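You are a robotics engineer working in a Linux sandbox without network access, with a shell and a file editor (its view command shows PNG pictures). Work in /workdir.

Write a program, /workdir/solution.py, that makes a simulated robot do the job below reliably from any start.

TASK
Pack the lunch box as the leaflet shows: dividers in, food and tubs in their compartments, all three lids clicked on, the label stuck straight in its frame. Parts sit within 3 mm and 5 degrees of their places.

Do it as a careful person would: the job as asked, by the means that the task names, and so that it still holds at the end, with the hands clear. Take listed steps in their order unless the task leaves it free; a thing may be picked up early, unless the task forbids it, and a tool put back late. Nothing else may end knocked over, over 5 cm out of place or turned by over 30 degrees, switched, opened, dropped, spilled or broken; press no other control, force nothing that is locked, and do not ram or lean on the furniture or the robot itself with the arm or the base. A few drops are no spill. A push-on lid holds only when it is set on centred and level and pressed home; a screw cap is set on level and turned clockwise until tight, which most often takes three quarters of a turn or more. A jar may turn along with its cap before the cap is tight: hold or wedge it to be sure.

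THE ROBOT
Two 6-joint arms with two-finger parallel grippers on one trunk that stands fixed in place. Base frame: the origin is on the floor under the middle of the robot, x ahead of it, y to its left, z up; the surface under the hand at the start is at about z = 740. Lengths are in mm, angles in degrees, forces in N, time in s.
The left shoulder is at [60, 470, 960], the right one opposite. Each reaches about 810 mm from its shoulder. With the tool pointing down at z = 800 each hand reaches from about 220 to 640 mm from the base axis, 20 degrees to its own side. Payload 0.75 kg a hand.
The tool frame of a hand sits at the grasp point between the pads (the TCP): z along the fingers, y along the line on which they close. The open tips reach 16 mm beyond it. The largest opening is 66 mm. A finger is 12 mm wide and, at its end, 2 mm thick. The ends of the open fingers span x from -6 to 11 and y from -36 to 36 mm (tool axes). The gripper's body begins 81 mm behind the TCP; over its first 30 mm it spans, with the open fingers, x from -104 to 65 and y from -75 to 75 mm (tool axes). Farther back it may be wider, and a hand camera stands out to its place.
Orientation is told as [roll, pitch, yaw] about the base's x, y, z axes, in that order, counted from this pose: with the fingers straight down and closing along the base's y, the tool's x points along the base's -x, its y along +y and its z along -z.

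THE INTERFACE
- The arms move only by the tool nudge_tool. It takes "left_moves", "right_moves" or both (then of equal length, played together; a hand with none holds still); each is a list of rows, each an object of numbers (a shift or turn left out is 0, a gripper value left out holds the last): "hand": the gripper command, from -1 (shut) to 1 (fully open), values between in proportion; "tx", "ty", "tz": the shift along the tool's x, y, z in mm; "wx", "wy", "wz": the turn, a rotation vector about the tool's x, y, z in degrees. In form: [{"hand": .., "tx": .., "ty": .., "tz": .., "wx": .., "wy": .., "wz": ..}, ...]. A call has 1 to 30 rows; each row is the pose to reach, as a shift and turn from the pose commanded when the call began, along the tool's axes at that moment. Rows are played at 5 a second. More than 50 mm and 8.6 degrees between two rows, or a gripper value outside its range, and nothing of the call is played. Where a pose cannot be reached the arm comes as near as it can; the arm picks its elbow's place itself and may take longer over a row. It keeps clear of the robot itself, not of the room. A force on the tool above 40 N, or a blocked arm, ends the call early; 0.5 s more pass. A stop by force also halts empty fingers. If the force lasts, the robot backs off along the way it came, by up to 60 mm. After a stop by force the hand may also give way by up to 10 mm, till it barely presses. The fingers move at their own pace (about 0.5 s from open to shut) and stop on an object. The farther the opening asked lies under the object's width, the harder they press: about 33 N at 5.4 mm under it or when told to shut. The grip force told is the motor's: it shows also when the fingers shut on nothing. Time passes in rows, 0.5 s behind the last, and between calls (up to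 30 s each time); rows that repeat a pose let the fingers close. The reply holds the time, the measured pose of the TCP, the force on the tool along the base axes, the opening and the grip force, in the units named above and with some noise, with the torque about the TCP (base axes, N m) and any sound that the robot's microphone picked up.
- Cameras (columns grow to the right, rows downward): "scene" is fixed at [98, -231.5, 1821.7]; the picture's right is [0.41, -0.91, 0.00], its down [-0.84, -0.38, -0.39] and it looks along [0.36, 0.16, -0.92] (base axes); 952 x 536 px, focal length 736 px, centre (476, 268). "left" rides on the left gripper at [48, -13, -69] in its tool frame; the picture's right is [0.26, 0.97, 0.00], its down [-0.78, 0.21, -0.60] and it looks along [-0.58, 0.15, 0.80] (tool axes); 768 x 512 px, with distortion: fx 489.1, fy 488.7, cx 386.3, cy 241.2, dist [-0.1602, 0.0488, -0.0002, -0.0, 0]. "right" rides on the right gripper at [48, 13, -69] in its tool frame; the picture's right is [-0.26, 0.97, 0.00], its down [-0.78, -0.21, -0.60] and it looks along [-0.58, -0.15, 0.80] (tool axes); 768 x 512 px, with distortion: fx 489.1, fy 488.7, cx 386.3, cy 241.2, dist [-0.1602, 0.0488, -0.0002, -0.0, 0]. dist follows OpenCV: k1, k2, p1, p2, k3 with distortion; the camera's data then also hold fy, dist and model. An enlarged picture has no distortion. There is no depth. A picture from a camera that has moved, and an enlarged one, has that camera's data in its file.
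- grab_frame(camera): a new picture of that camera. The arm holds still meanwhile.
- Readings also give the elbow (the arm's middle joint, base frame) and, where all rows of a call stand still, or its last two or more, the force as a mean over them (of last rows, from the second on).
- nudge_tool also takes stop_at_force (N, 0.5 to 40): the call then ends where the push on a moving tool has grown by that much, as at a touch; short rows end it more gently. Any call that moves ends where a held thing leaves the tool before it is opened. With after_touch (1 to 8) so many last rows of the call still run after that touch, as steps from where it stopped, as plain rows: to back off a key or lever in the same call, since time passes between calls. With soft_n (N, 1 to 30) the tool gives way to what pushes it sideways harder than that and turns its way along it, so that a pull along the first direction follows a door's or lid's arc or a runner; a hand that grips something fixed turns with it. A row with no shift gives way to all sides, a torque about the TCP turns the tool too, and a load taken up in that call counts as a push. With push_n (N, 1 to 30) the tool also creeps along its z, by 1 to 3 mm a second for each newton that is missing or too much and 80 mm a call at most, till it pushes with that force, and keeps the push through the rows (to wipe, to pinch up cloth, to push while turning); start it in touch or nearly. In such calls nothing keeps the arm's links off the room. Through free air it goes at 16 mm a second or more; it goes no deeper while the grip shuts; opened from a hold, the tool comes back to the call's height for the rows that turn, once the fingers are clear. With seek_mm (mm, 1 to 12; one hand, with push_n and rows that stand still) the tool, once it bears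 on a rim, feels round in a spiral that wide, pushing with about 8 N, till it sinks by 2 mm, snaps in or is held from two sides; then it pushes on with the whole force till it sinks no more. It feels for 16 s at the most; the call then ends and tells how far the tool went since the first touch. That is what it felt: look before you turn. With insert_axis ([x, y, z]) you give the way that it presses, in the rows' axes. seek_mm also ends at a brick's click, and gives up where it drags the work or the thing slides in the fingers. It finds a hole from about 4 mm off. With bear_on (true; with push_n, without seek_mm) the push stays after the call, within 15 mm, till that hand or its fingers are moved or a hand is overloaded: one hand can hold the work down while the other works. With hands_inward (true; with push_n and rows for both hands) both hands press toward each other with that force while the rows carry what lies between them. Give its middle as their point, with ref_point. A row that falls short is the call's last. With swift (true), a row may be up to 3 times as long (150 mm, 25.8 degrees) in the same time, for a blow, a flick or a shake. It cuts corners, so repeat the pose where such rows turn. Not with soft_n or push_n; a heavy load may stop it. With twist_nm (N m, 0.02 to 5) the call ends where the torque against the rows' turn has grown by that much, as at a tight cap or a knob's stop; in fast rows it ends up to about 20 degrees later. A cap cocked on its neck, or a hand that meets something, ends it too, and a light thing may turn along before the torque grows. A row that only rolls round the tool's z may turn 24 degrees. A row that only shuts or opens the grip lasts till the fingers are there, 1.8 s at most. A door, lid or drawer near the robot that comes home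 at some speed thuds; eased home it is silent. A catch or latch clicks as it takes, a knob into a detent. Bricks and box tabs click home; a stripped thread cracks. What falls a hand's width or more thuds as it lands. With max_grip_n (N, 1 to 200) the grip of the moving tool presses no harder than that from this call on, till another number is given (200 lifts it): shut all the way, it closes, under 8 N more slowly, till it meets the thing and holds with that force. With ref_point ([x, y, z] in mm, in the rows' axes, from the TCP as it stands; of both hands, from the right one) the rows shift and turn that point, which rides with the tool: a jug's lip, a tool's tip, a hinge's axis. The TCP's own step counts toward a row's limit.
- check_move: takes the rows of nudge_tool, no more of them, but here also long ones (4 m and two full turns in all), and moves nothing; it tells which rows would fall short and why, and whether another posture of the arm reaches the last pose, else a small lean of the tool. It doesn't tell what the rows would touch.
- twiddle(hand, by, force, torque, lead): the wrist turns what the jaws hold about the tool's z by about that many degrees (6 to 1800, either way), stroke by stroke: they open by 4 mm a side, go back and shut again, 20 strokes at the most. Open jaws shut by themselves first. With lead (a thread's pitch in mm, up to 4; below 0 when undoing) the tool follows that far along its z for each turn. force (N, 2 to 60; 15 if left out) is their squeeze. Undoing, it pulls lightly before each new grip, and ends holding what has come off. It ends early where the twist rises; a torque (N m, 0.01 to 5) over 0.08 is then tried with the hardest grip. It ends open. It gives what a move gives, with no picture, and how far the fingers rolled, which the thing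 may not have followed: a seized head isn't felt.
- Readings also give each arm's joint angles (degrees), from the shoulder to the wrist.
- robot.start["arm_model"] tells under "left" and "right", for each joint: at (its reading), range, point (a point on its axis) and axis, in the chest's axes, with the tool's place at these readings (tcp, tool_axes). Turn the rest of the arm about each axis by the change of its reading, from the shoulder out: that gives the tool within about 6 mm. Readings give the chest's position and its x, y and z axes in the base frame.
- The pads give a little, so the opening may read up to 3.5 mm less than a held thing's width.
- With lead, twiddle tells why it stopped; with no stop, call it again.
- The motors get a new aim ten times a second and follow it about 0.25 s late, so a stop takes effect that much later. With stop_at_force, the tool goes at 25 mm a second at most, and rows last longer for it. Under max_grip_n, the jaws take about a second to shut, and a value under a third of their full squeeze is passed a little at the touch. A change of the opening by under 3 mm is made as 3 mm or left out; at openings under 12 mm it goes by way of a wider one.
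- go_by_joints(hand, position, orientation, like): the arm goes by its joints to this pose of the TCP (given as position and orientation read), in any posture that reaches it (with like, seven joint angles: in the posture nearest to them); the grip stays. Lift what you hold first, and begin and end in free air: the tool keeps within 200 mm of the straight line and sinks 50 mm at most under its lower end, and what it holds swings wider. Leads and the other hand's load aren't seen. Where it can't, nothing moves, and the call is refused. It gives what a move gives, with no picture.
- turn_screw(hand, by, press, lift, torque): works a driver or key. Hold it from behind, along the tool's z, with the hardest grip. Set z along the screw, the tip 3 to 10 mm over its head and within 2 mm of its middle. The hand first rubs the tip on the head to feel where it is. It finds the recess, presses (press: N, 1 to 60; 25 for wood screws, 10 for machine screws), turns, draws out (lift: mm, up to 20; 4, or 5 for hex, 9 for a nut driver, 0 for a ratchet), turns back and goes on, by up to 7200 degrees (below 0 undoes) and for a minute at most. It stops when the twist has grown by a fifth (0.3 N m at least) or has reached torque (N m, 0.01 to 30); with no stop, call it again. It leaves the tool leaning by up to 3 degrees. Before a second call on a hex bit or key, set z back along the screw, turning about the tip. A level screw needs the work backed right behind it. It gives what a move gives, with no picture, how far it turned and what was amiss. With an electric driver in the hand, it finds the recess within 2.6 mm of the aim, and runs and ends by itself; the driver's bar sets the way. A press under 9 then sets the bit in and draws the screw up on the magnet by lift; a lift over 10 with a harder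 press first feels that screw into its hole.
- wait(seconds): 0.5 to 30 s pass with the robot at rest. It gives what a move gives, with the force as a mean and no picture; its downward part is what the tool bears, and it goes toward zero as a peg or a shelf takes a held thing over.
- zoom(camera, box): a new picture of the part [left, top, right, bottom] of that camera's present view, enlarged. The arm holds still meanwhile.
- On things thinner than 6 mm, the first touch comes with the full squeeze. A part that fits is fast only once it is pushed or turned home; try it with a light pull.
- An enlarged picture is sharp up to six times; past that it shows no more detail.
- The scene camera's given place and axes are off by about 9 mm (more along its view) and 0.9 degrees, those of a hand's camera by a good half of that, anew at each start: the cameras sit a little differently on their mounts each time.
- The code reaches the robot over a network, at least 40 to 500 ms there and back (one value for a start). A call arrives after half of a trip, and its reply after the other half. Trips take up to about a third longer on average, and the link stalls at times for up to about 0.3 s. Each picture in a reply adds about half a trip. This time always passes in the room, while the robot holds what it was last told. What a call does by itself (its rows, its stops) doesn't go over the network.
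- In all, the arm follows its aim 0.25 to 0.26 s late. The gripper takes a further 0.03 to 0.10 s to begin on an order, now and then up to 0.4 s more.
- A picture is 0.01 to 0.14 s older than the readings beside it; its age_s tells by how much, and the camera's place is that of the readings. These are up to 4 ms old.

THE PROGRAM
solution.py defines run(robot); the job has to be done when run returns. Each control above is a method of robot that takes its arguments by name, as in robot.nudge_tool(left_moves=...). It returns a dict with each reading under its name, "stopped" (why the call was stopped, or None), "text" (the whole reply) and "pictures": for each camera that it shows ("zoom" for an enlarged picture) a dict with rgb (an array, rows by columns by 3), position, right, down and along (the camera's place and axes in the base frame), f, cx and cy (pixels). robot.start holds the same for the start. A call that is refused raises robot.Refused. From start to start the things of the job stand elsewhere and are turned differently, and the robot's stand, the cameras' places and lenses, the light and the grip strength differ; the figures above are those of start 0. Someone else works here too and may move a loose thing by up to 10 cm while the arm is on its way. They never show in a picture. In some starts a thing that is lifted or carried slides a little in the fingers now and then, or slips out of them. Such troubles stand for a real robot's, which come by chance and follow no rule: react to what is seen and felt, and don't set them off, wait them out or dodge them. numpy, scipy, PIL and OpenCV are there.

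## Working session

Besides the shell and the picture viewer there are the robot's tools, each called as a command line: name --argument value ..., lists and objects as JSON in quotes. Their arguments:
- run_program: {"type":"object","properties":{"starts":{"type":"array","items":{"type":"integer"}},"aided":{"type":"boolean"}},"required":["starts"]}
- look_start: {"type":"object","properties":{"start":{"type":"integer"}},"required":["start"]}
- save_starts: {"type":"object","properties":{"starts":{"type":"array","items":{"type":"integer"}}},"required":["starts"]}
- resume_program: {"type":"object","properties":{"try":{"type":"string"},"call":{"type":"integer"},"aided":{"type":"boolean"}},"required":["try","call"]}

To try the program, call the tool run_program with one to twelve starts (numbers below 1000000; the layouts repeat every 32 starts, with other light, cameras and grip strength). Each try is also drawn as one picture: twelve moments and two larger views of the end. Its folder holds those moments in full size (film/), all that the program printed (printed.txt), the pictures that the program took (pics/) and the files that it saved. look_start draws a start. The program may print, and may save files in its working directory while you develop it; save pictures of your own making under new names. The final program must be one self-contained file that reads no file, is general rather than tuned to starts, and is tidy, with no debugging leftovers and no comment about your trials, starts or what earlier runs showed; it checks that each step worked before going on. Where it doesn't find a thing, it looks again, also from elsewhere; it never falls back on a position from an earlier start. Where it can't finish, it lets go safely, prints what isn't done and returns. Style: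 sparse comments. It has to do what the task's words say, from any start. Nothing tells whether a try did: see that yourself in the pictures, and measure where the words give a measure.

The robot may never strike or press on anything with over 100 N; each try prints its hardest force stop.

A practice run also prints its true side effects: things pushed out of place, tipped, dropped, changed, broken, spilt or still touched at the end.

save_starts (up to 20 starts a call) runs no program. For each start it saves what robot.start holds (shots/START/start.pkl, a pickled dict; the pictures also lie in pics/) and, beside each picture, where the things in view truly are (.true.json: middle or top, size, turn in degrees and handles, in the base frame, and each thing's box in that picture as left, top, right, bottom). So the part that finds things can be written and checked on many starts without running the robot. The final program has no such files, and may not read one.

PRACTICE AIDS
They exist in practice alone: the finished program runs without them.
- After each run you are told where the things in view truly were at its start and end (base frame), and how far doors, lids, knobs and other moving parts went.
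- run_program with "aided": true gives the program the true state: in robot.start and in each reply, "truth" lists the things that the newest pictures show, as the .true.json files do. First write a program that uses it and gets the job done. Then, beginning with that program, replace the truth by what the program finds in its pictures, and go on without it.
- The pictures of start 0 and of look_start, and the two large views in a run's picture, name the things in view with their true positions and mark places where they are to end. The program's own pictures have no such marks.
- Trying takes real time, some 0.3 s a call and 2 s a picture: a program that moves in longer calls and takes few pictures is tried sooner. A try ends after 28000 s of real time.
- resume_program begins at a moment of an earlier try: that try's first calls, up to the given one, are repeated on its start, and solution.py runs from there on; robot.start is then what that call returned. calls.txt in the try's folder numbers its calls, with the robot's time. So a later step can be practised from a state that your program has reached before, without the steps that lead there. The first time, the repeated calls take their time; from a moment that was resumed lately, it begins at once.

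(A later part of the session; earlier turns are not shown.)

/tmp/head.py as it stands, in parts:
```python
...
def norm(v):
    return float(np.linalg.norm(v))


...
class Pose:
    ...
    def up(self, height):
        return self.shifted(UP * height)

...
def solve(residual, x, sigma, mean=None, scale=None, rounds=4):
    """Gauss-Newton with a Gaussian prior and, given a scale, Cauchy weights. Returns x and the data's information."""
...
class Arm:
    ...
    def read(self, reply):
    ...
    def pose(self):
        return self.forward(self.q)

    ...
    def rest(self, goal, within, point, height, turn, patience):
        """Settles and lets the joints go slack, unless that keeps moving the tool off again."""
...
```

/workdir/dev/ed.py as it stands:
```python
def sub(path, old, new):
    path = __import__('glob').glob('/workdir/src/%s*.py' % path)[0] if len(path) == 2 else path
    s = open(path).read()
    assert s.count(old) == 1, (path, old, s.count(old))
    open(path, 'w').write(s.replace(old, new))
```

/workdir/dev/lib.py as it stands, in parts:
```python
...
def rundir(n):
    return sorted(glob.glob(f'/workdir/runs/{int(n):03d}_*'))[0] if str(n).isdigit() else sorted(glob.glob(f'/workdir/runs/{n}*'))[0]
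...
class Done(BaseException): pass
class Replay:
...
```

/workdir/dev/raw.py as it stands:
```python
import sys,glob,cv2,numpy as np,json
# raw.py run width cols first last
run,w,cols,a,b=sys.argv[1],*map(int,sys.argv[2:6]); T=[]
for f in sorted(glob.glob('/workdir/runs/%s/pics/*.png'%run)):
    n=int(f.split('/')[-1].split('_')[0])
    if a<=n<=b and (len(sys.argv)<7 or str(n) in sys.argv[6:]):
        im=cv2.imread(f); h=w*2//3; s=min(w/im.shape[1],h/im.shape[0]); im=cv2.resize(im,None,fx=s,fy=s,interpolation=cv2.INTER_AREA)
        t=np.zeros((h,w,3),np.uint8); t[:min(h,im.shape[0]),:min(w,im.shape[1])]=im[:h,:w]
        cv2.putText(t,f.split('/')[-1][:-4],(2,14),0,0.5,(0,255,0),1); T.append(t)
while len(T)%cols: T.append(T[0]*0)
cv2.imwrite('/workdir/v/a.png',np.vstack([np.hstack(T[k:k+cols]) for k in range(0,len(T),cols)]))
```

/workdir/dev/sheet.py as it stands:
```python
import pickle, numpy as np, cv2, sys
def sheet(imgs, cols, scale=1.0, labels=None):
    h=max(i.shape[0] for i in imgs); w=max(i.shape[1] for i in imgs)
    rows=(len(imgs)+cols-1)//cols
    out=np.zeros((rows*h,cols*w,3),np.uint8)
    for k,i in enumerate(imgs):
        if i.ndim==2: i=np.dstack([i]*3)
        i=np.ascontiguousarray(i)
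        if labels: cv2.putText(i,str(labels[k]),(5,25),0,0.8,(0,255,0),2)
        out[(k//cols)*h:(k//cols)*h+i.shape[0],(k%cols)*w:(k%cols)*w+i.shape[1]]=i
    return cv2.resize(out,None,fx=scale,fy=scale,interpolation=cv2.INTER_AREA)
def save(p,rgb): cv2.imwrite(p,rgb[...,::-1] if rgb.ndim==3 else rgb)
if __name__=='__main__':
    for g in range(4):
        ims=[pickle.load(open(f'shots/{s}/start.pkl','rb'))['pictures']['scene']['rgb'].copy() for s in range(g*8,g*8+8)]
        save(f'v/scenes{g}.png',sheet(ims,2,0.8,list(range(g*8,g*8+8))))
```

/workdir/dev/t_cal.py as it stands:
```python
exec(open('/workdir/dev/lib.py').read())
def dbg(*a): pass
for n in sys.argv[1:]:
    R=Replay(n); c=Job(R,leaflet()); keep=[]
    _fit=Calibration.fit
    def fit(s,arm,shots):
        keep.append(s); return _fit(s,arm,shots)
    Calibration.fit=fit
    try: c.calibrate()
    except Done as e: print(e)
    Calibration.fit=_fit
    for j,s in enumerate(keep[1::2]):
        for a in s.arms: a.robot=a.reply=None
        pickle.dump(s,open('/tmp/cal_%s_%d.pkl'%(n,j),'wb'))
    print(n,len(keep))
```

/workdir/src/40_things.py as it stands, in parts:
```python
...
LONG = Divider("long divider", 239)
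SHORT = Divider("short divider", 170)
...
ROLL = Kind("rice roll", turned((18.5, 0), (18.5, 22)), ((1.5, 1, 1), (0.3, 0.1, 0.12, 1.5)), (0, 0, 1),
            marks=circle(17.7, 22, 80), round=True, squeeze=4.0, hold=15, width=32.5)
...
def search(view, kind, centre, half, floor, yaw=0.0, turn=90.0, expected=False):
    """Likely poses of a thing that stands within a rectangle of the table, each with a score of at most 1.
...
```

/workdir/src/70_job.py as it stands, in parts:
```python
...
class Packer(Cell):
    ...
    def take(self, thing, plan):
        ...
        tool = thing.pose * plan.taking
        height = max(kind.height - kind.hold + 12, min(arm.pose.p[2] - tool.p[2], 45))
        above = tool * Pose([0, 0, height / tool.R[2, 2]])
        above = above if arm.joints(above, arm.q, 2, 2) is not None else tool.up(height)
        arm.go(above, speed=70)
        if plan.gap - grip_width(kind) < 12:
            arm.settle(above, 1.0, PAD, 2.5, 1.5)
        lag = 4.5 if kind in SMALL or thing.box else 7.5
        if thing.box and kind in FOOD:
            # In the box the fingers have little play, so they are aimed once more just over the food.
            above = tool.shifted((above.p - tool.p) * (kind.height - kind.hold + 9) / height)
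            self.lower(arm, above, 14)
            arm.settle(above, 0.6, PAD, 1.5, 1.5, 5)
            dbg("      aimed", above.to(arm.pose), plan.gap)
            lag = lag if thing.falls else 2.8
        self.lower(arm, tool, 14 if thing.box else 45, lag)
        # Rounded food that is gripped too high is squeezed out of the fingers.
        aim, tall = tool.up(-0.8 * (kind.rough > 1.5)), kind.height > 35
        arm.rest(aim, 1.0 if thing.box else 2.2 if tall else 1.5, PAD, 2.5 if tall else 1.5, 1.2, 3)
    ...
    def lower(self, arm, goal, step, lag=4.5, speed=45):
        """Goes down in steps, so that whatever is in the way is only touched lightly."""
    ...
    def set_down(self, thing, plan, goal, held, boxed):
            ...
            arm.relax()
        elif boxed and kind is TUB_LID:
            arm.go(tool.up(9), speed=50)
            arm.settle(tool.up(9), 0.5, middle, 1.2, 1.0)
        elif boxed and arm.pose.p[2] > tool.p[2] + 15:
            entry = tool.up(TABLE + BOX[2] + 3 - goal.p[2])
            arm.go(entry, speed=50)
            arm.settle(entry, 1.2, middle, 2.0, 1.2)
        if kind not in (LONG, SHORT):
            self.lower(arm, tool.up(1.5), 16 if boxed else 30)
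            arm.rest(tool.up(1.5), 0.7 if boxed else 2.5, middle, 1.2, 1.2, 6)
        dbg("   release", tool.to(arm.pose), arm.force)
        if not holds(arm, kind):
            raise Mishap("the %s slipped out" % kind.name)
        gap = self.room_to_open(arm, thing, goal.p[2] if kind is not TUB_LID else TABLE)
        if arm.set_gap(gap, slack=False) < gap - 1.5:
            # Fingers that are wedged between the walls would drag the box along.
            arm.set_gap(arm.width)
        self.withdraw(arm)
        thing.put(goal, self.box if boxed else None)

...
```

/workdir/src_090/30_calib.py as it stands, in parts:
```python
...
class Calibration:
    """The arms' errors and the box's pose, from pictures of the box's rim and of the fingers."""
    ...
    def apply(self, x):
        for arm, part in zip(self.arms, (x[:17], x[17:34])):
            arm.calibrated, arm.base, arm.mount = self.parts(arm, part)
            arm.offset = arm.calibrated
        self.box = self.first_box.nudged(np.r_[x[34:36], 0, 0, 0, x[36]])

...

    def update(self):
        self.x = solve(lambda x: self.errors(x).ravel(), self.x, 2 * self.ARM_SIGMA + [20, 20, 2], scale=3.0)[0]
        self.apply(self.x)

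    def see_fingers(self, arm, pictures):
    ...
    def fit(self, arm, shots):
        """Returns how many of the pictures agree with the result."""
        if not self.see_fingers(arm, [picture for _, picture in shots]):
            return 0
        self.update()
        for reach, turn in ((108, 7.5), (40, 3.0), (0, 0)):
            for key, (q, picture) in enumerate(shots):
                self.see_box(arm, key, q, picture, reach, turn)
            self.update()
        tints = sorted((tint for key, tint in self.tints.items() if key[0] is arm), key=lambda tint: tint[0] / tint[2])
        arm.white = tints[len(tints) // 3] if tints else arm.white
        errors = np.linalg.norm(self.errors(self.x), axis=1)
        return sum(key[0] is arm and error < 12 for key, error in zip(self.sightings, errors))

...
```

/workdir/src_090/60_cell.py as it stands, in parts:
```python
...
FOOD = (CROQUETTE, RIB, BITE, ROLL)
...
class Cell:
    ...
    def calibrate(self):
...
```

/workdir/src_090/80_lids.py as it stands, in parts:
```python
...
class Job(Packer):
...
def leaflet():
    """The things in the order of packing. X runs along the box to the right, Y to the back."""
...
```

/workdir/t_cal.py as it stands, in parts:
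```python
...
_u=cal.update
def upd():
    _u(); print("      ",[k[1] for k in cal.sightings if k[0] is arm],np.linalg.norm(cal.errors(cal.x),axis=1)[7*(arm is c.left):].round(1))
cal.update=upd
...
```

View /workdir/v/a.png

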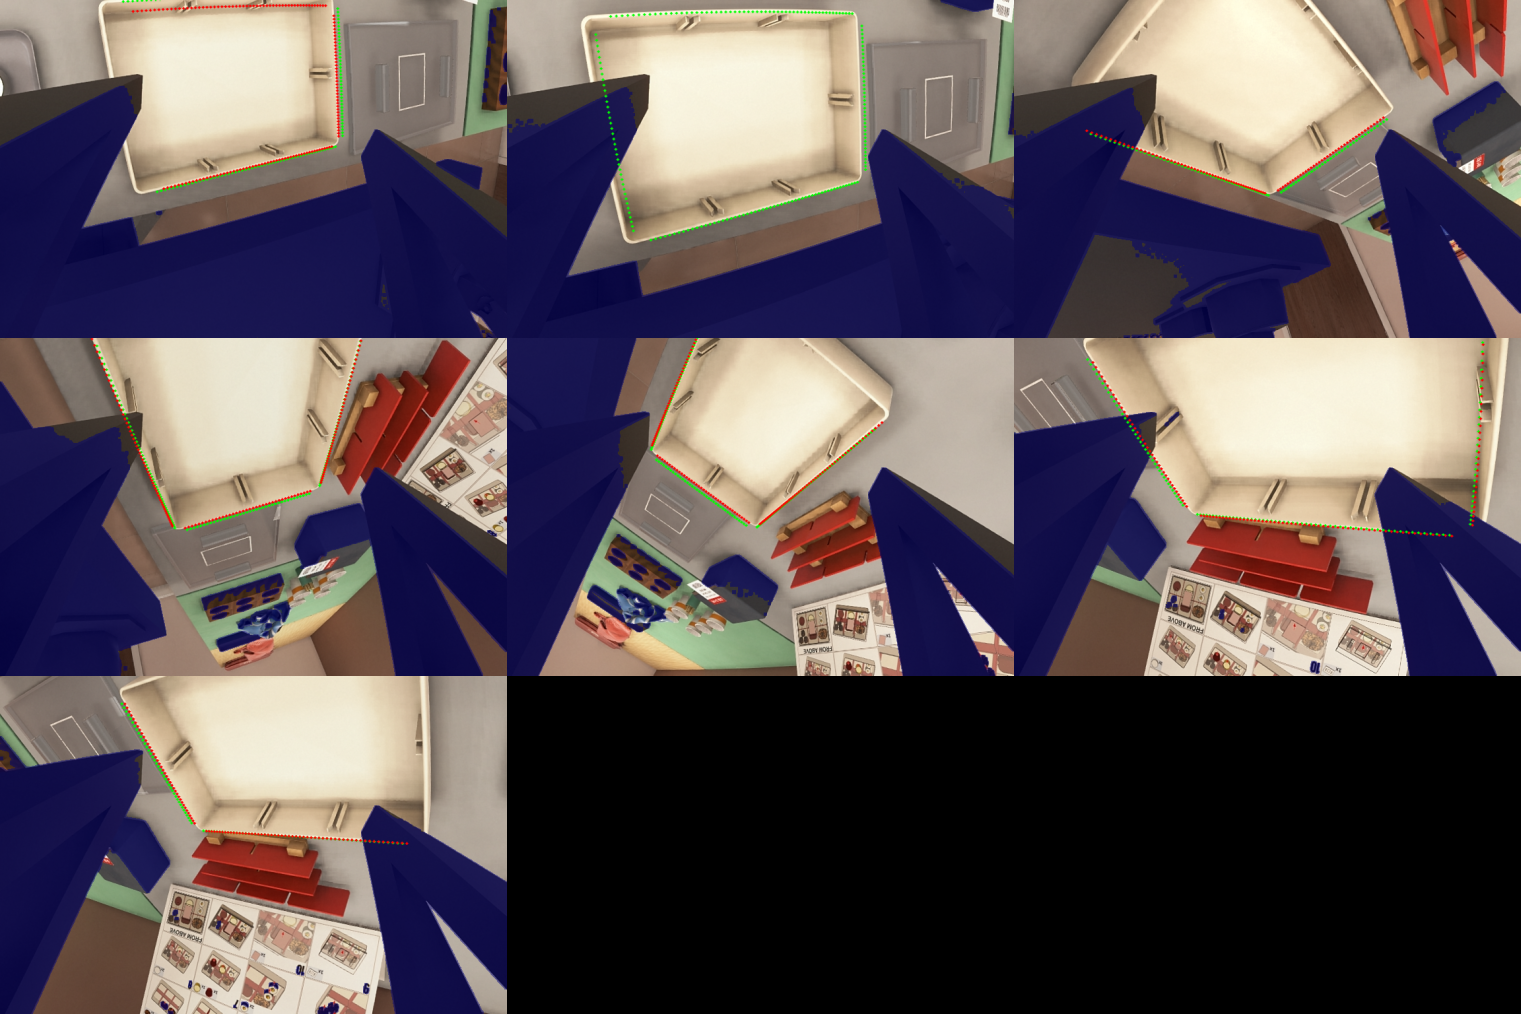

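```bash
cd /workdir && sed -n '/^def solve/,/^def [a-z_]*(/p' src/10_core.py; cat t_fing4.py | head -30; ls runs | wc -l; ls runs/105_start453/pics | grep png | tail -32 | tr '\n' ' '
```

```text
def solve(residual, x, sigma, mean=None, scale=None, rounds=4):
    """Gauss-Newton with a Gaussian prior and, given a scale, Cauchy weights. Returns x and the data's information."""
    x = np.array(x, float)
    mean = np.zeros(len(x)) if mean is None else mean
    prior = 1 / np.asarray(sigma, float) ** 2
    for _ in range(rounds):
        r = residual(x)
        J = np.column_stack([(residual(x + step) - r) / 0.01 for step in 0.01 * np.eye(len(x))])
        dx = np.zeros(len(x))
        for _ in range(1 if scale is None else 4):
            w = np.ones(len(r)) if scale is None else 1 / (1 + ((r + J @ dx) / scale) ** 2)
            info = J.T @ (J * w[:, None])
            dx = -np.linalg.solve(info + np.diag(prior), J.T @ (w * r) + prior * (x - mean))
        x += dx
        if np.abs(dx).max() < 0.02:
            break
    return x, info


# ---------------------------------------------------------------- pictures

def told_pose(picture):
exec(open('/workdir/dev/lib.py').read())
import time
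out=pickle.load(open('/tmp/fing.pkl','rb'))
_fc=fit_camera; N=[]
def fit_camera(*a):
    r=_fc(*a); N.append(r[2]); return r
class A: pass
for d,side,p,R,pic,lv in out:
    a=A(); a.told_mount=Pose(p,R); c=Calibration([],None); N.clear(); t=time.time()
    ok=c.see_fingers(a,[dict(pic,rgb=np.dstack([lv]*3))]); x=a.told_mount.to(c.mounts[a][0])
    if len(N)>1 or norm(x[:3])>11: print(d,side,ok,N,x,round(time.time()-t,2))
    # with an extra error of the mount
    for k in range(3):
        a.told_mount=c.mounts[a][0].nudged(np.random.randn(6)*[8,8,10,.8,.8,.8]); c2=Calibration([],None); N.clear()
        ok=c2.see_fingers(a,[dict(pic,rgb=np.dstack([lv]*3))]); e=c.mounts[a][0].to(c2.mounts[a][0])
        if not ok or norm(e[:3])>2 or len(N)>6: print('   extra',ok,N,c.mounts[a][0].to(a.told_mount),e)
356
495_left.png 552_zoom.png 553_zoom.png 556_left.png 565_zoom.png 566_zoom.png 567_zoom.png 568_zoom.png 569_zoom.png 572_left.png 577_left.png 581_left.png 585_left.png 589_left.png 593_right.png 597_right.png 602_left.png 606_right.png 610_left.png 614_left.png 618_left.png 622_left.png 627_left.png 631_left.png 633_zoom.png 634_zoom.png 635_zoom.png 636_zoom.png 637_zoom.png 638_zoom.png 639_zoom.png 640_zoom.png 
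```

```bash
cd /workdir && L=$(ls runs/105_start453/pics | grep png | sort -n | tail -26 | head -1 | cut -c1-3) && python3 dev/raw.py 105_start453 310 5 $((10#$L)) 9999
```

```text
(no output)
```

View /workdir/v/a.png

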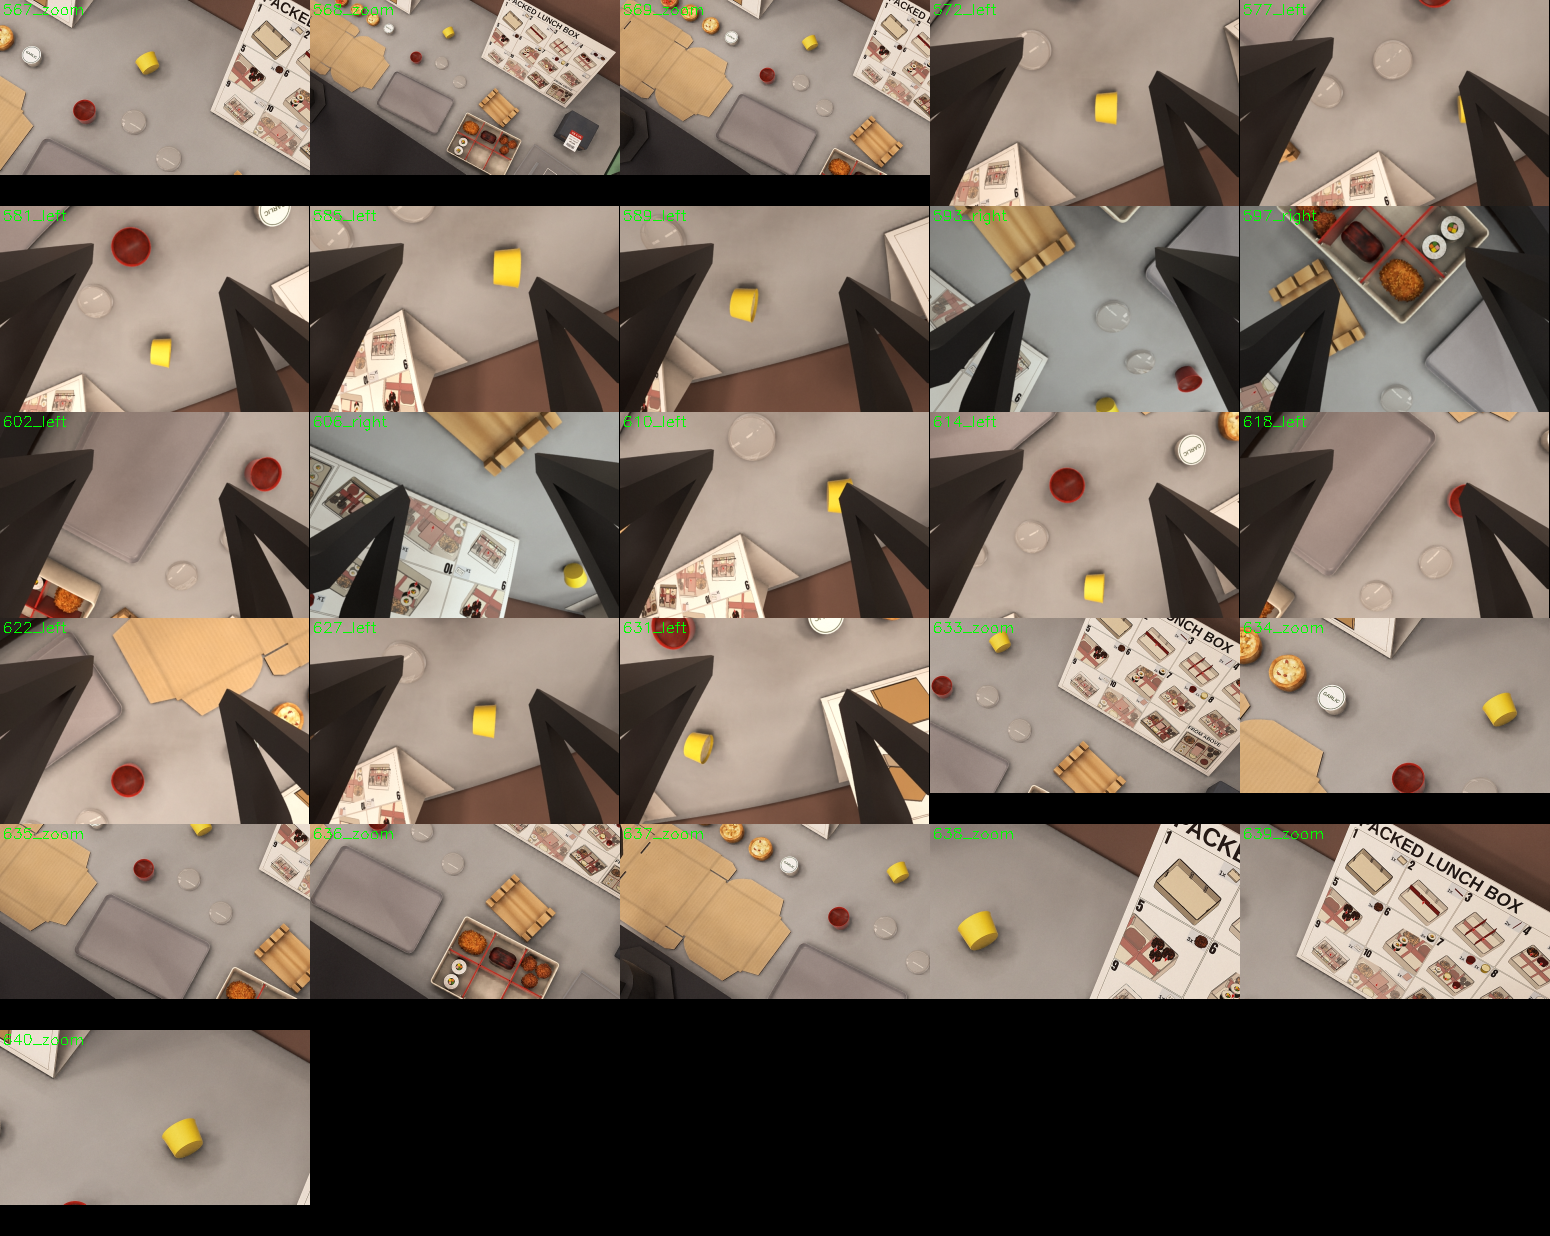

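```bash
cd /workdir && python3 dev/raw.py 105_start453 400 4 485 566; sed -n '438,520p' runs/105_start453/calls.txt | awk '{printf "%s %s %s; ", $1,$2,substr($4,1,4)}'; ls runs/105_start453/film; ls runs/105_start458/pics | grep png | cut -d. -f1 | sort -n | awk -F_ '{if ($1-p>25) print p, $0; p=$1}'
```

```text
438 819.6 nudg; 439 820.4 nudg; 440 821.3 nudg; 441 822.3 nudg; 442 827.0 nudg; 443 827.2 zoom; 444 828.1 zoom; 445 829.3 zoom; 446 839.8 nudg; 447 842.6 nudg; 448 842.8 grab; 449 844.3 nudg; 450 845.8 nudg; 451 846.6 nudg; 452 847.4 nudg; 453 848.3 nudg; 454 849.1 nudg; 455 850.9 nudg; 456 856.1 nudg; 457 859.2 nudg; 458 860.8 nudg; 459 864.1 nudg; 460 865.7 nudg; 461 869.0 nudg; 462 870.6 nudg; 463 873.9 nudg; 464 875.5 nudg; 465 879.9 nudg; 466 883.1 nudg; 467 884.6 nudg; 468 885.4 nudg; 469 886.3 nudg; 470 887.1 nudg; 471 887.9 nudg; 472 888.8 nudg; 473 889.6 nudg; 474 890.5 nudg; 475 891.4 nudg; 476 892.3 nudg; 477 893.1 nudg; 478 894.0 nudg; 479 894.8 nudg; 480 895.7 nudg; 481 896.5 nudg; 482 897.3 nudg; 483 898.3 nudg; 484 899.1 nudg; 485 899.9 nudg; 486 900.8 nudg; 487 901.6 nudg; 488 902.5 nudg; 489 903.3 nudg; 490 904.1 nudg; 491 905.1 nudg; 492 905.9 nudg; 493 906.8 nudg; 494 907.6 nudg; 495 908.5 nudg; 496 909.3 nudg; 497 910.1 nudg; 498 911.0 nudg; 499 911.8 nudg; 500 912.9 nudg; 501 914.5 nudg; 502 920.0 nudg; 503 920.3 zoom; 504 921.5 zoom; 505 931.9 nudg; 506 935.0 nudg; 507 935.1 grab; 508 936.9 nudg; 509 938.5 nudg; 510 939.4 nudg; 511 940.3 nudg; 512 941.2 nudg; 513 943.2 nudg; 514 946.3 nudg; 515 951.1 nudg; 516 951.3 zoom; 517 951.9 zoom; 518 952.5 zoom; 519 952.9 zoom; 520 953.4 zoom; 00_0s.png
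01_33s.png
02_56s.png
03_104s.png
04_184s.png
05_258s.png
06_338s.png
07_473s.png
08_670s.png
09_874s.png
10_969s.png
11_1100s.png
777 805_zoom
```

View /workdir/v/a.png

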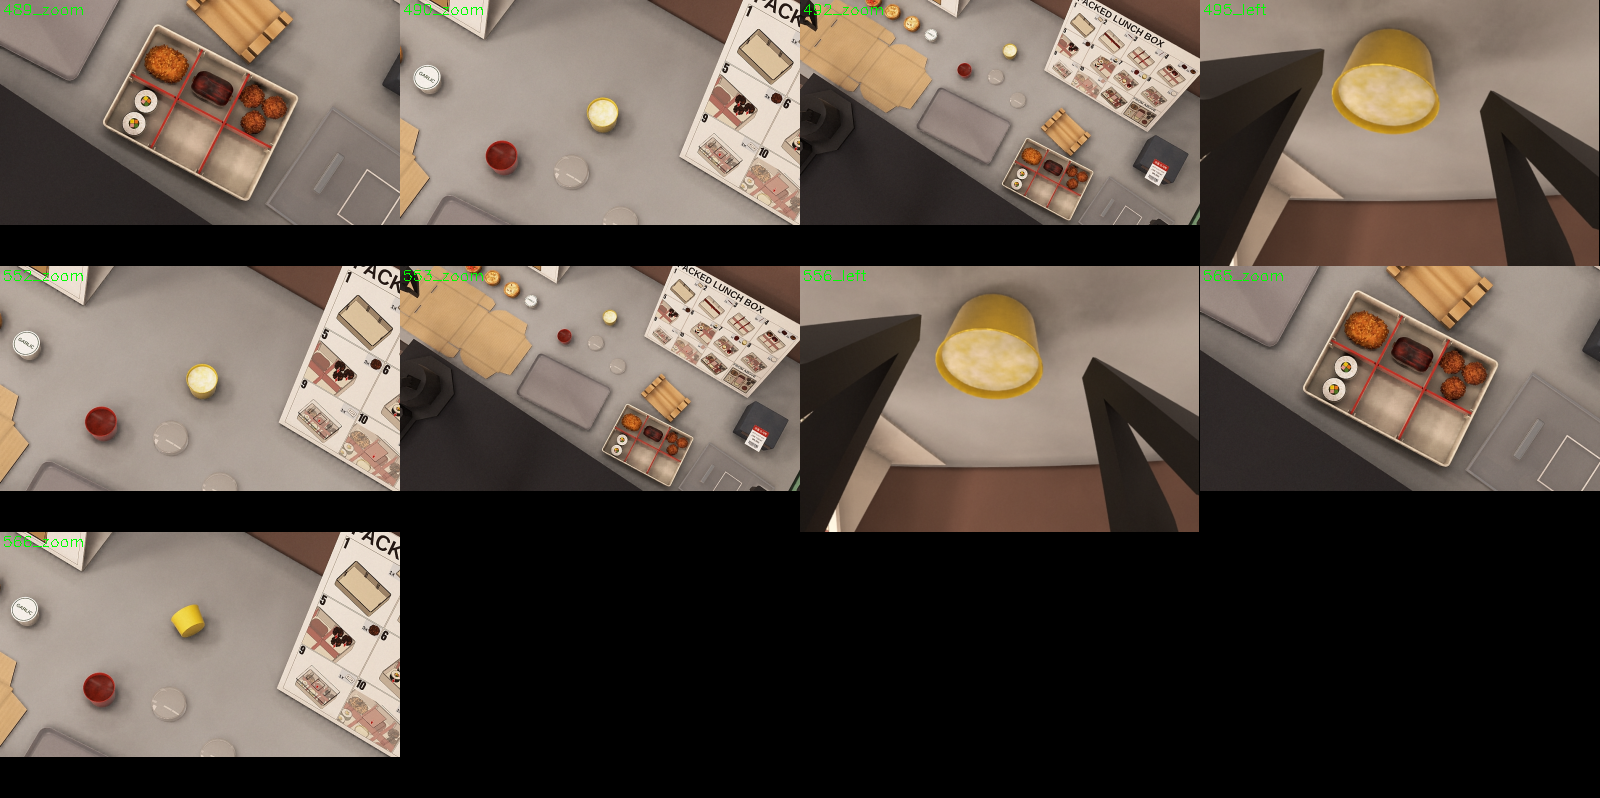

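```bash
cd /workdir && python3 -c "
import cv2
im=cv2.imread('runs/105_start453/film/09_874s.png'); print(im.shape)
cv2.imwrite('v/a.png',im)"; grep -n -E "nudge" runs/105_start458/calls.txt | awk -F'[: ]' '{if($2==p+1) n++; else {if(n>16) print s, p, n; n=0; s=$2}; p=$2}'; ls runs/105_start458/film
```

```text
(400, 640, 3)
262 280 18
328 345 17
352 370 18
442 459 17
721 747 26
00_0s.png
01_37s.png
02_95s.png
03_142s.png
04_239s.png
05_364s.png
06_589s.png
07_867s.png
08_1112s.png
09_1325s.png
10_1630s.png
11_1901s.png
```

View /workdir/v/a.png

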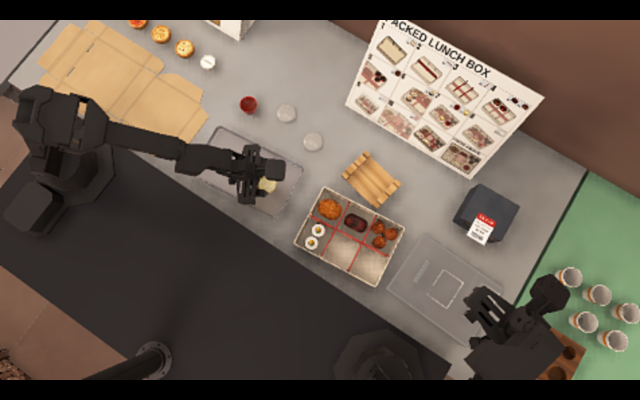

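```bash
cd /workdir && sed -n '/def floor_at/,/^    def /p;/def furnish/,/^    def [a-z_]*(/p' src/60_cell.py; grep -n "tray" src/*.py | cut -c1-170; cat > dev/mine_relay.py <<'EOF'
import glob,re,numpy as np
rows=[]
for f in sorted(glob.glob('/workdir/runs/0[7-9]*/dev.txt'))+sorted(glob.glob('/workdir/runs/1*/dev.txt')):
    L=open(f).read().split('\n')
    idx=[i for i,l in enumerate(L) if re.search(r'^\[\d+\] [a-z ]+ (left|right) (boxed|relay)',l)]
    for i,j in zip(idx,idx[1:]+[len(L)]):
        if 'relay' not in L[i]: continue
        seg=L[i:j]; k=next((n for n,l in enumerate(seg) if ' grip [' in l),None)
        if k is None: continue
        vec=lambda l:np.array(re.search(r'\] +\w+ \[([^\]]*)\]',l)[1].split(),float)
        e=next((n for n,l in enumerate(seg) if n>k and ' release [' in l),len(seg))
        lows=[vec(l)[2] for l in seg[k:e] if ' lower [' in l]
        end=re.search(r'lean \S+ \[([^\]]*)\]',L[i])[1].split()
        if lows: rows.append((f.split('/')[-2],L[i][:L[i].index('cost')],re.search(r'lean (\S+)',L[i])[1],end,lows,sum('met something' in l for l in seg[k:e])))
print(len(rows))
for z in sorted({r[3][2] for r in rows}):
    v=[r[4][0] for r in rows if r[3][2]==z]; print(z,len(v),np.percentile(v,[5,50,90,98]).round(1))
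for r in rows:
    if r[5] or r[4][0]>3.2: print(*r)
EOF
python3 dev/mine_relay.py; python3 dev/raw.py 105_start458 400 4 765 812
```

```text
    def floor_at(self, p):
        for pose, half in ((self.box.pose, BOX), (self.tray, TRAY)):
            if pose and (np.abs(pose.inv()(p))[:2] < half[:2]).all():
                return TABLE + FLOOR
        return TABLE

    def seek(self, view, thing, centre, half):
    def furnish(self):
        """Places the tray, the rack and the dispenser by the things that they hold, and the leaflet behind the rack."""
        food = [thing.pose.p[:2] for thing in self.of_kind(*FOOD) if thing.pose]
        if len(food) > 4:
            centre, size, angle = cv2.minAreaRect(np.float32(food))
            self.tray = standing(*centre, TABLE, angle + 90 * (size[0] < size[1]))
        dividers = [thing.pose for thing in self.of_kind(LONG, SHORT) if thing.pose]
        dividers = dividers or [standing(*self.home[:2] + ZONES[0][0], TABLE, -90)]
        middle, back = np.mean([pose.p for pose in dividers], 0), max(pose.p[0] for pose in dividers) + 60
        self.fixtures = [Solid(standing(*middle[:2], TABLE, dividers[0].yaw), 72, 50, 17)]
        self.leaflet = [Solid(Pose([back, middle[1], TABLE], ry(15)) * Pose([50, 0, 0]), 50, 270, 320)]
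        self.backdrop = [Solid(Pose([back - 15, 0, TABLE], ry(15)) * Pose([500, 0, 0]), 500, 2000, 900)]
        label = self.of_kind(LABEL)[0]
        if label.pose:
            if label.pose.R[0, 1] < 0:
                label.put(label.pose * Pose(R=rz(180)))
            self.fixtures.append(Solid(label.pose * Pose([0, 53, TABLE - label.pose.p[2]]), 59, 55, 75))


def least(options, margin):
    """The first option that leaves a margin, or else the one that comes nearest to it."""
    margins = []
    for option in options:
        margins.append(margin(option))
        if margins[-1] >= 0:
            return option
    return options[np.argmax(margins - 0.5 * np.arange(len(options)))]


def spread(centre, half):
    """Points all over a rectangle of the table, on it and as high as the box."""
    return block(*(np.linspace(-h, h, 13) for h in np.broadcast_to(half, 2)), (0, 60)) + np.r_[centre[:2], TABLE]


def surface(kind):
    """Points on a thing's surface."""
    if len(kind.hull) > 8:
        return kind.hull[::2]
    return block(*(np.linspace(-h, h, int(h / 8) + 2) for h in kind.half), (0, kind.height))
src/40_things.py:50:    mottling may stray. channels: the mix of colours in which it is brighter than its ground, by at least contrast.
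src/40_things.py:51:    marks: edges to use in place of its silhouette. rough: how far its true outline strays, in mm. sharp: the share of
src/60_cell.py:25:        self.home = self.tray = None
src/60_cell.py:39:        if self.tray:
src/60_cell.py:40:            solids += walls(self.tray, *TRAY, 5)
src/60_cell.py:51:            # The farther it is from either end, the farther the hand may stray.
src/60_cell.py:300:        for pose, half in ((self.box.pose, BOX), (self.tray, TRAY)):
src/60_cell.py:398:        """Places the tray, the rack and the dispenser by the things that they hold, and the leaflet behind the rack."""
src/60_cell.py:402:            self.tray = standing(*centre, TABLE, angle + 90 * (size[0] < size[1]))
src/70_job.py:311:        """Points of the table and the tray, and how far each is from anything that isn't a known loose thing."""
496
740. 319 [-2.2 -1.3 -0.   1. ]
744. 177 [-1.7 -0.6  0.9  1.9]
```

View /workdir/v/a.png

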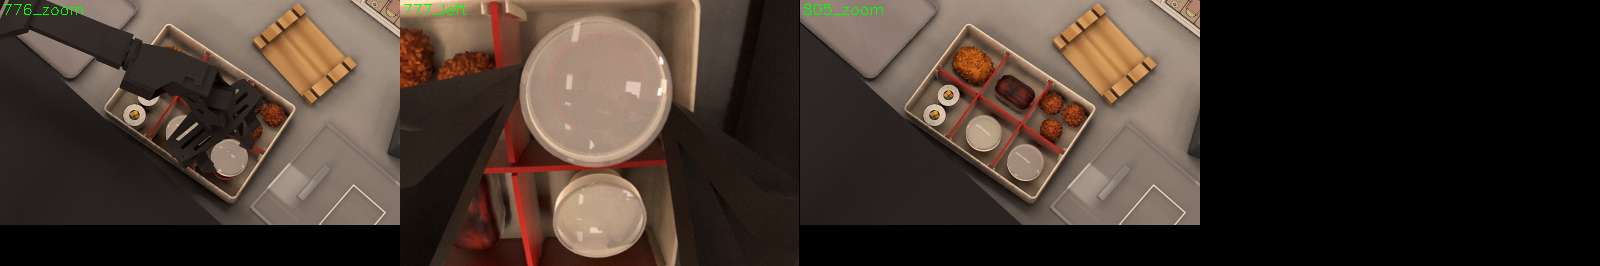

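```bash
cd /workdir && ls runs/105_start458/pics | grep png | cut -d. -f1 | sort -n | awk -F_ '$1>280 && $1<830{printf "%s%s ", $1, substr($2,1,1)}'; echo; python3 dev/raw.py 105_start458 200 8 290 776 $(ls runs/105_start458/pics | grep -E "left.png" | cut -d_ -f1 | sed 's/^0*//')
```

```text
283z 284z 288l 298z 299l 320z 321z 322z 326l 338z 339z 343r 350z 351r 366z 370r 389z 390z 391z 395l 415z 419r 429z 430r 446z 447z 449z 453l 464z 465z 469l 485z 486z 490l 509z 510z 514l 531z 532z 536l 545z 546z 547z 548z 549z 553l 568z 571r 580z 581r 592z 593z 596l 602z 603l 619z 620z 623l 629z 630l 640z 641z 644l 652z 653l 663z 664z 665z 668l 682z 685r 700z 701r 716z 717z 720l 732z 733l 745z 758z 759z 760z 763l 776z 777l 805z 820z 823r 
```

View /workdir/v/a.png

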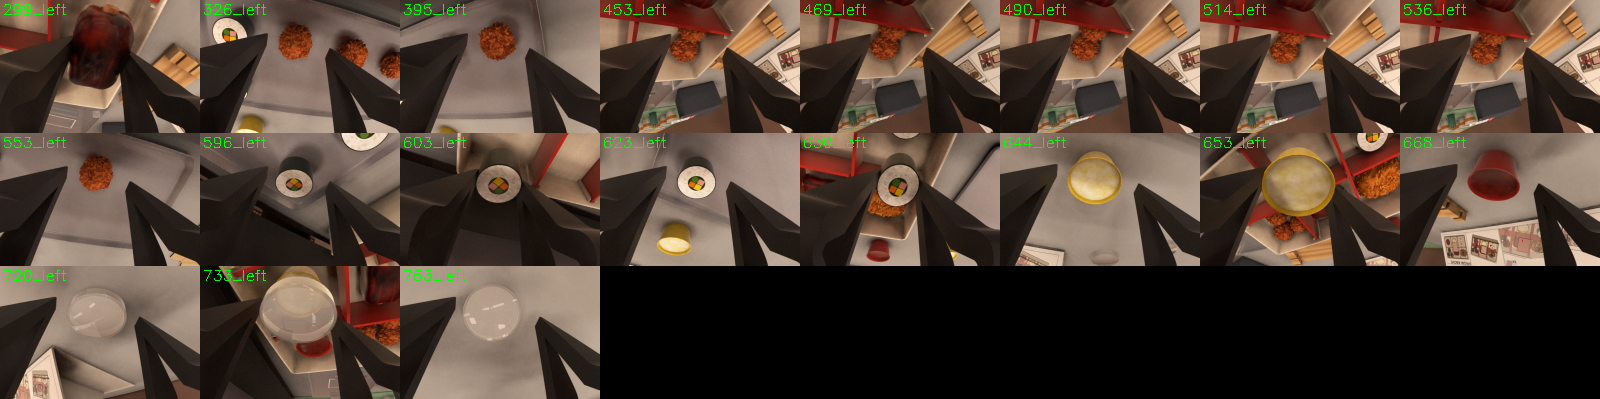

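```bash
cd /workdir && nproc && python3 - <<'EOF'
exec(open('dev/ed.py').read())
sub('70','''        if thing.box and kind in FOOD:
            # In the box the fingers have little play, so they are aimed once more just over the food.
''','''        if thing.box and kind is ROLL:
            # In the box the fingers have little play, so they are aimed once more just over the roll.
''')
sub('30','''    def update(self):
        self.x = solve(lambda x: self.errors(x).ravel(), self.x, 2 * self.ARM_SIGMA + [20, 20, 2], scale=3.0)[0]
        self.apply(self.x)
''','''    def update(self, arm):
        """Fits anew. While the arm's sightings disagree, the one without which they agree best is dropped."""
        def fitted(without):
            kept = [key != without for key in [*self.sightings, *self.mounts]]
            x = solve(lambda y: self.errors(y)[kept].ravel(), self.x, sigma)[0]
            return np.square(self.errors(x)[kept]).sum() + np.square(x / sigma).sum()

        sigma = np.array(2 * self.ARM_SIGMA + [20, 20, 2])
        while True:
            self.x = solve(lambda x: self.errors(x).ravel(), self.x, sigma)[0]
            errors = np.linalg.norm(self.errors(self.x), axis=1)
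            own = {key: error for key, error in zip(self.sightings, errors) if key[0] is arm}
            if len(own) < 5 or max(own.values()) < 10:
                break
            del self.sightings[min(own, key=fitted)]
        self.x = solve(lambda x: self.errors(x).ravel(), self.x, sigma, scale=3.0)[0]
        self.apply(self.x)
''')
sub('30','''        self.update()
        for reach''','''        self.update(arm)
        for reach''')
sub('30','''            self.update()
        tints''','''            self.update(arm)
        tints''')
EOF
sed -i 's/^def upd():/def upd(a):/; s/_u(); print/_u(a); print/' t_cal.py
for r in "4 73" "74 138" "139 200" "201 260" "261 314"; do ( time python3 t_cal.py 105_start454 454 $r ) > "/tmp/b_${r// /_}.txt" 2>&1 & done; wait; grep -h -E "agree|^     |real|Error" /tmp/b_*.txt | cut -c1-150
```

```text
2
       [] [0.1]
       [0, 1, 4, 5] [1.4 1.3 0.9 1.3 1.4]
       [0, 1, 2, 3, 4, 5, 6] [3.  1.  1.9 1.3 1.5 1.8 0.9 1.4]
       [0, 1, 2, 3, 4, 5, 6] [3.  1.  1.9 1.3 1.5 1.8 0.9 1.4]
right agree 7 [0, 1, 2, 3, 4, 5, 6] [2.96 1.01 1.86 1.28 1.47 1.83 0.92 1.4 ]
       [] [1.4 0.1]
       [1, 2, 3, 4, 6] [1.5 5.3 3.9 2.7 1.3 1.4 1. ]
       [1, 2, 3, 4, 5, 6] [1.3 1.3 3.8 2.6 2.  0.9 1.4 1. ]
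       [0, 1, 2, 3, 4, 5, 6] [1.6 1.  1.3 4.1 2.5 2.1 0.7 1.4 1.1]
left agree 7 [0, 1, 2, 3, 4, 5, 6] [2.94 1.03 1.8  1.35 1.5  1.79 0.95 1.63 0.99 1.27 4.07 2.51 2.07 0.65 1.42 1.11]
real	1m4.585s
       [] [0.1]
       [0, 4, 5, 6] [ 1.2  0.9  0.8 72.2  1.5]
       [0, 1, 2, 3, 4, 5, 6] [2.  1.  1.7 0.6 1.  1.2 1.2 1.7]
       [0, 1, 2, 3, 4, 5, 6] [2.  1.  1.7 0.6 1.  1.2 1.2 1.7]
right agree 7 [0, 1, 2, 3, 4, 5, 6] [2.04 0.98 1.71 0.58 1.01 1.22 1.16 1.74]
       [] [1.7 0.1]
       [0, 1, 2, 3, 4, 6] [1.7 1.6 2.1 2.1 1.  0.5 1.8 1.5]
       [1, 2, 3, 4, 5, 6] [2.2 2.6 1.8 1.8 2.6 0.4 1.8 1.2]
       [1, 2, 3, 4, 5, 6] [1.8 0.7 1.7 2.  2.4 0.3 1.8 1.1]
left agree 6 [1, 2, 3, 4, 5, 6] [2.04 0.98 1.65 0.6  1.02 1.2  1.22 1.85 0.7  1.7  1.96 2.43 0.3  1.75 1.14]
real	1m1.598s
       [] [0.1]
       [0, 4, 5, 6] [ 1.8  1.5  1.2 71.1  1.9]
       [0, 1, 2, 3, 4, 5, 6] [1.5 2.5 1.  1.5 0.5 1.8 2.4 2.2]
       [0, 1, 2, 3, 4, 5, 6] [1.5 2.5 1.  1.5 0.5 1.8 2.5 2.2]
right agree 7 [0, 1, 2, 3, 4, 5, 6] [1.46 2.54 1.04 1.52 0.52 1.77 2.45 2.22]
       [] [2.2 0.1]
       [0, 1, 2, 4, 5] [2.2 3.2 1.3 0.6 0.8 2.2 1. ]
       [0, 1, 2, 3, 4, 5] [2.3 3.5 1.4 1.8 0.7 1.  2.2 0.9]
       [0, 1, 2, 3, 4, 5] [2.2 3.5 1.4 1.8 0.7 1.  2.2 1. ]
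left agree 6 [0, 1, 2, 3, 4, 5] [1.45 2.54 1.   1.53 0.53 1.73 2.53 2.24 3.54 1.41 1.79 0.69 1.03 2.24 0.96]
real	0m53.760s
       [] [0.1]
       [2, 3, 4, 5] [1.2 2.1 1.2 2.7 1.7]
       [0, 1, 2, 3, 4, 5, 6] [2.3 0.7 1.4 1.  1.  1.7 1.4 1.8]
       [0, 1, 2, 3, 4, 5, 6] [2.3 0.7 1.4 1.  1.  1.7 1.4 1.8]
right agree 7 [0, 1, 2, 3, 4, 5, 6] [2.26 0.66 1.36 1.05 1.01 1.68 1.39 1.83]
       [] [1.8 0.1]
       [1, 2, 3, 4, 6] [1.8 4.8 2.3 1.4 0.3 1.8 1. ]
       [1, 2, 3, 4, 5, 6] [1.4 1.2 1.1 1.8 2.4 0.5 1.8 1. ]
       [0, 1, 2, 3, 4, 5, 6] [1.4 0.9 1.7 1.  2.  2.3 0.7 1.8 1.2]
left agree 7 [0, 1, 2, 3, 4, 5, 6] [2.27 0.66 1.3  1.08 0.98 1.66 1.43 1.4  0.92 1.74 1.   1.96 2.31 0.68 1.85 1.16]
real	1m4.497s
       [] [0.1]
       [0, 4, 5, 6] [14.3  3.4  8.  41.9  1.8]
       [0, 1, 2, 3, 4, 5, 6] [1.5 1.2 1.5 1.2 0.7 1.8 1.1 1.9]
       [0, 1, 2, 3, 4, 5, 6] [1.5 1.2 1.5 1.2 0.7 1.8 1.1 1.9]
right agree 7 [0, 1, 2, 3, 4, 5, 6] [1.5  1.19 1.45 1.21 0.66 1.79 1.13 1.93]
       [] [1.9 0.1]
       [1, 2, 3, 4, 6] [1.5 5.1 1.7 1.4 0.4 1.9 1.5]
       [1, 2, 3, 4, 5, 6] [1.1 0.5 1.6 1.4 2.8 0.4 1.9 1.2]
       [1, 2, 3, 4, 5, 6] [1.1 0.5 1.6 1.4 2.8 0.4 1.9 1.2]
left agree 6 [1, 2, 3, 4, 5, 6] [1.51 1.2  1.39 1.24 0.66 1.75 1.21 1.11 0.5  1.57 1.43 2.8  0.39 1.94 1.21]
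real	1m3.762s
```

```bash
cd /workdir && python3 - <<'EOF'
exec(open('dev/ed.py').read())
sub('30','((108, 7.5), (40, 3.0), (0, 0))','((108, 7.5), (40, 3.0), (40, 3.0), (0, 0))')
sub('70','''        if kind not in (LONG, SHORT):
            self.lower(arm, tool.up(1.5), 16 if boxed else 30)
            arm.rest(''','''        if kind not in (LONG, SHORT):
            try:
                self.lower(arm, tool.up(1.5), 16 if boxed else 30)
            except Mishap:
                # What lands a little early on a free spot has only sunk in the fingers.
                if boxed or not 0 < arm.pose.p[2] - tool.p[2] < 13:
                    raise
                tool = arm.pose.up(-1)
            arm.rest(''')
EOF
cat > t_cal2.py <<'EOF'
exec(open('/workdir/dev/lib.py').read())
import re,time
def dbg(*a):
    if a[0]=='calibration': raise Done(a)
for run in sys.argv[1:]:
    old=re.search(r'calibration \[([^\]]*)\]',open(rundir(run)+'/dev.txt').read())
    if not old: continue
    old=np.array(old[1].split(),float); t=time.time()
    R=Replay(run); c=Job(R,leaflet()); N=[]; _f=Calibration.fit
    def fit(s,*a): N.append(_f(s,*a)); return N[-1]
    Calibration.fit=fit
    try: c.calibrate()
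    except Done as e:
        a=e.args[0]
        print(run,a) if isinstance(a,str) else print(run,N,'dx %.2f'%np.abs(a[1]-old).max(),'err %.1f'%a[2].max(),'%.0f s'%(time.time()-t),flush=True)
    Calibration.fit=_f
EOF
A=$(ls -d runs/093_* | xargs -n1 basename | head -7); B=$(ls -d runs/090_* | xargs -n1 basename | head -7)
OMP_NUM_THREADS=1 timeout 400 python3 t_cal2.py $A > /tmp/a.txt 2>&1 & OMP_NUM_THREADS=1 timeout 400 python3 t_cal2.py $B > /tmp/b.txt 2>&1; wait; cat /tmp/a.txt /tmp/b.txt | cut -c1-200
```

```text
093_start346 [np.int64(7), np.int64(5)] dx 1.41 err 1.8 18 s
093_start347 [np.int64(7), np.int64(7)] dx 0.01 err 2.1 23 s
093_start348 [np.int64(7), np.int64(7)] dx 0.00 err 1.7 23 s
093_start349 [np.int64(7), np.int64(7)] dx 0.00 err 2.8 24 s
093_start350 [np.int64(7), np.int64(7)] dx 0.00 err 3.5 27 s
093_start351 [np.int64(7), np.int64(7)] dx 0.00 err 2.9 28 s
093_start352 [np.int64(7), np.int64(7)] dx 0.00 err 4.0 24 s
090_start328 [np.int64(7), np.int64(7)] dx 0.00 err 4.0 23 s
090_start329 [np.int64(7), np.int64(7)] dx 0.00 err 4.4 25 s
090_start330 [np.int64(5), np.int64(7)] dx 0.08 err 6.7 26 s
090_start331 [np.int64(7), np.int64(5)] dx 0.00 err 2.2 20 s
090_start332 [np.int64(7), np.int64(7)] dx 0.00 err 2.7 25 s
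090_start333 [np.int64(5), np.int64(7)] dx 0.01 err 3.6 26 s
090_start334 [np.int64(7), np.int64(7)] dx 0.01 err 2.6 21 s
xargs: basename: terminated by signal 13
xargs: basename: terminated by signal 13
```

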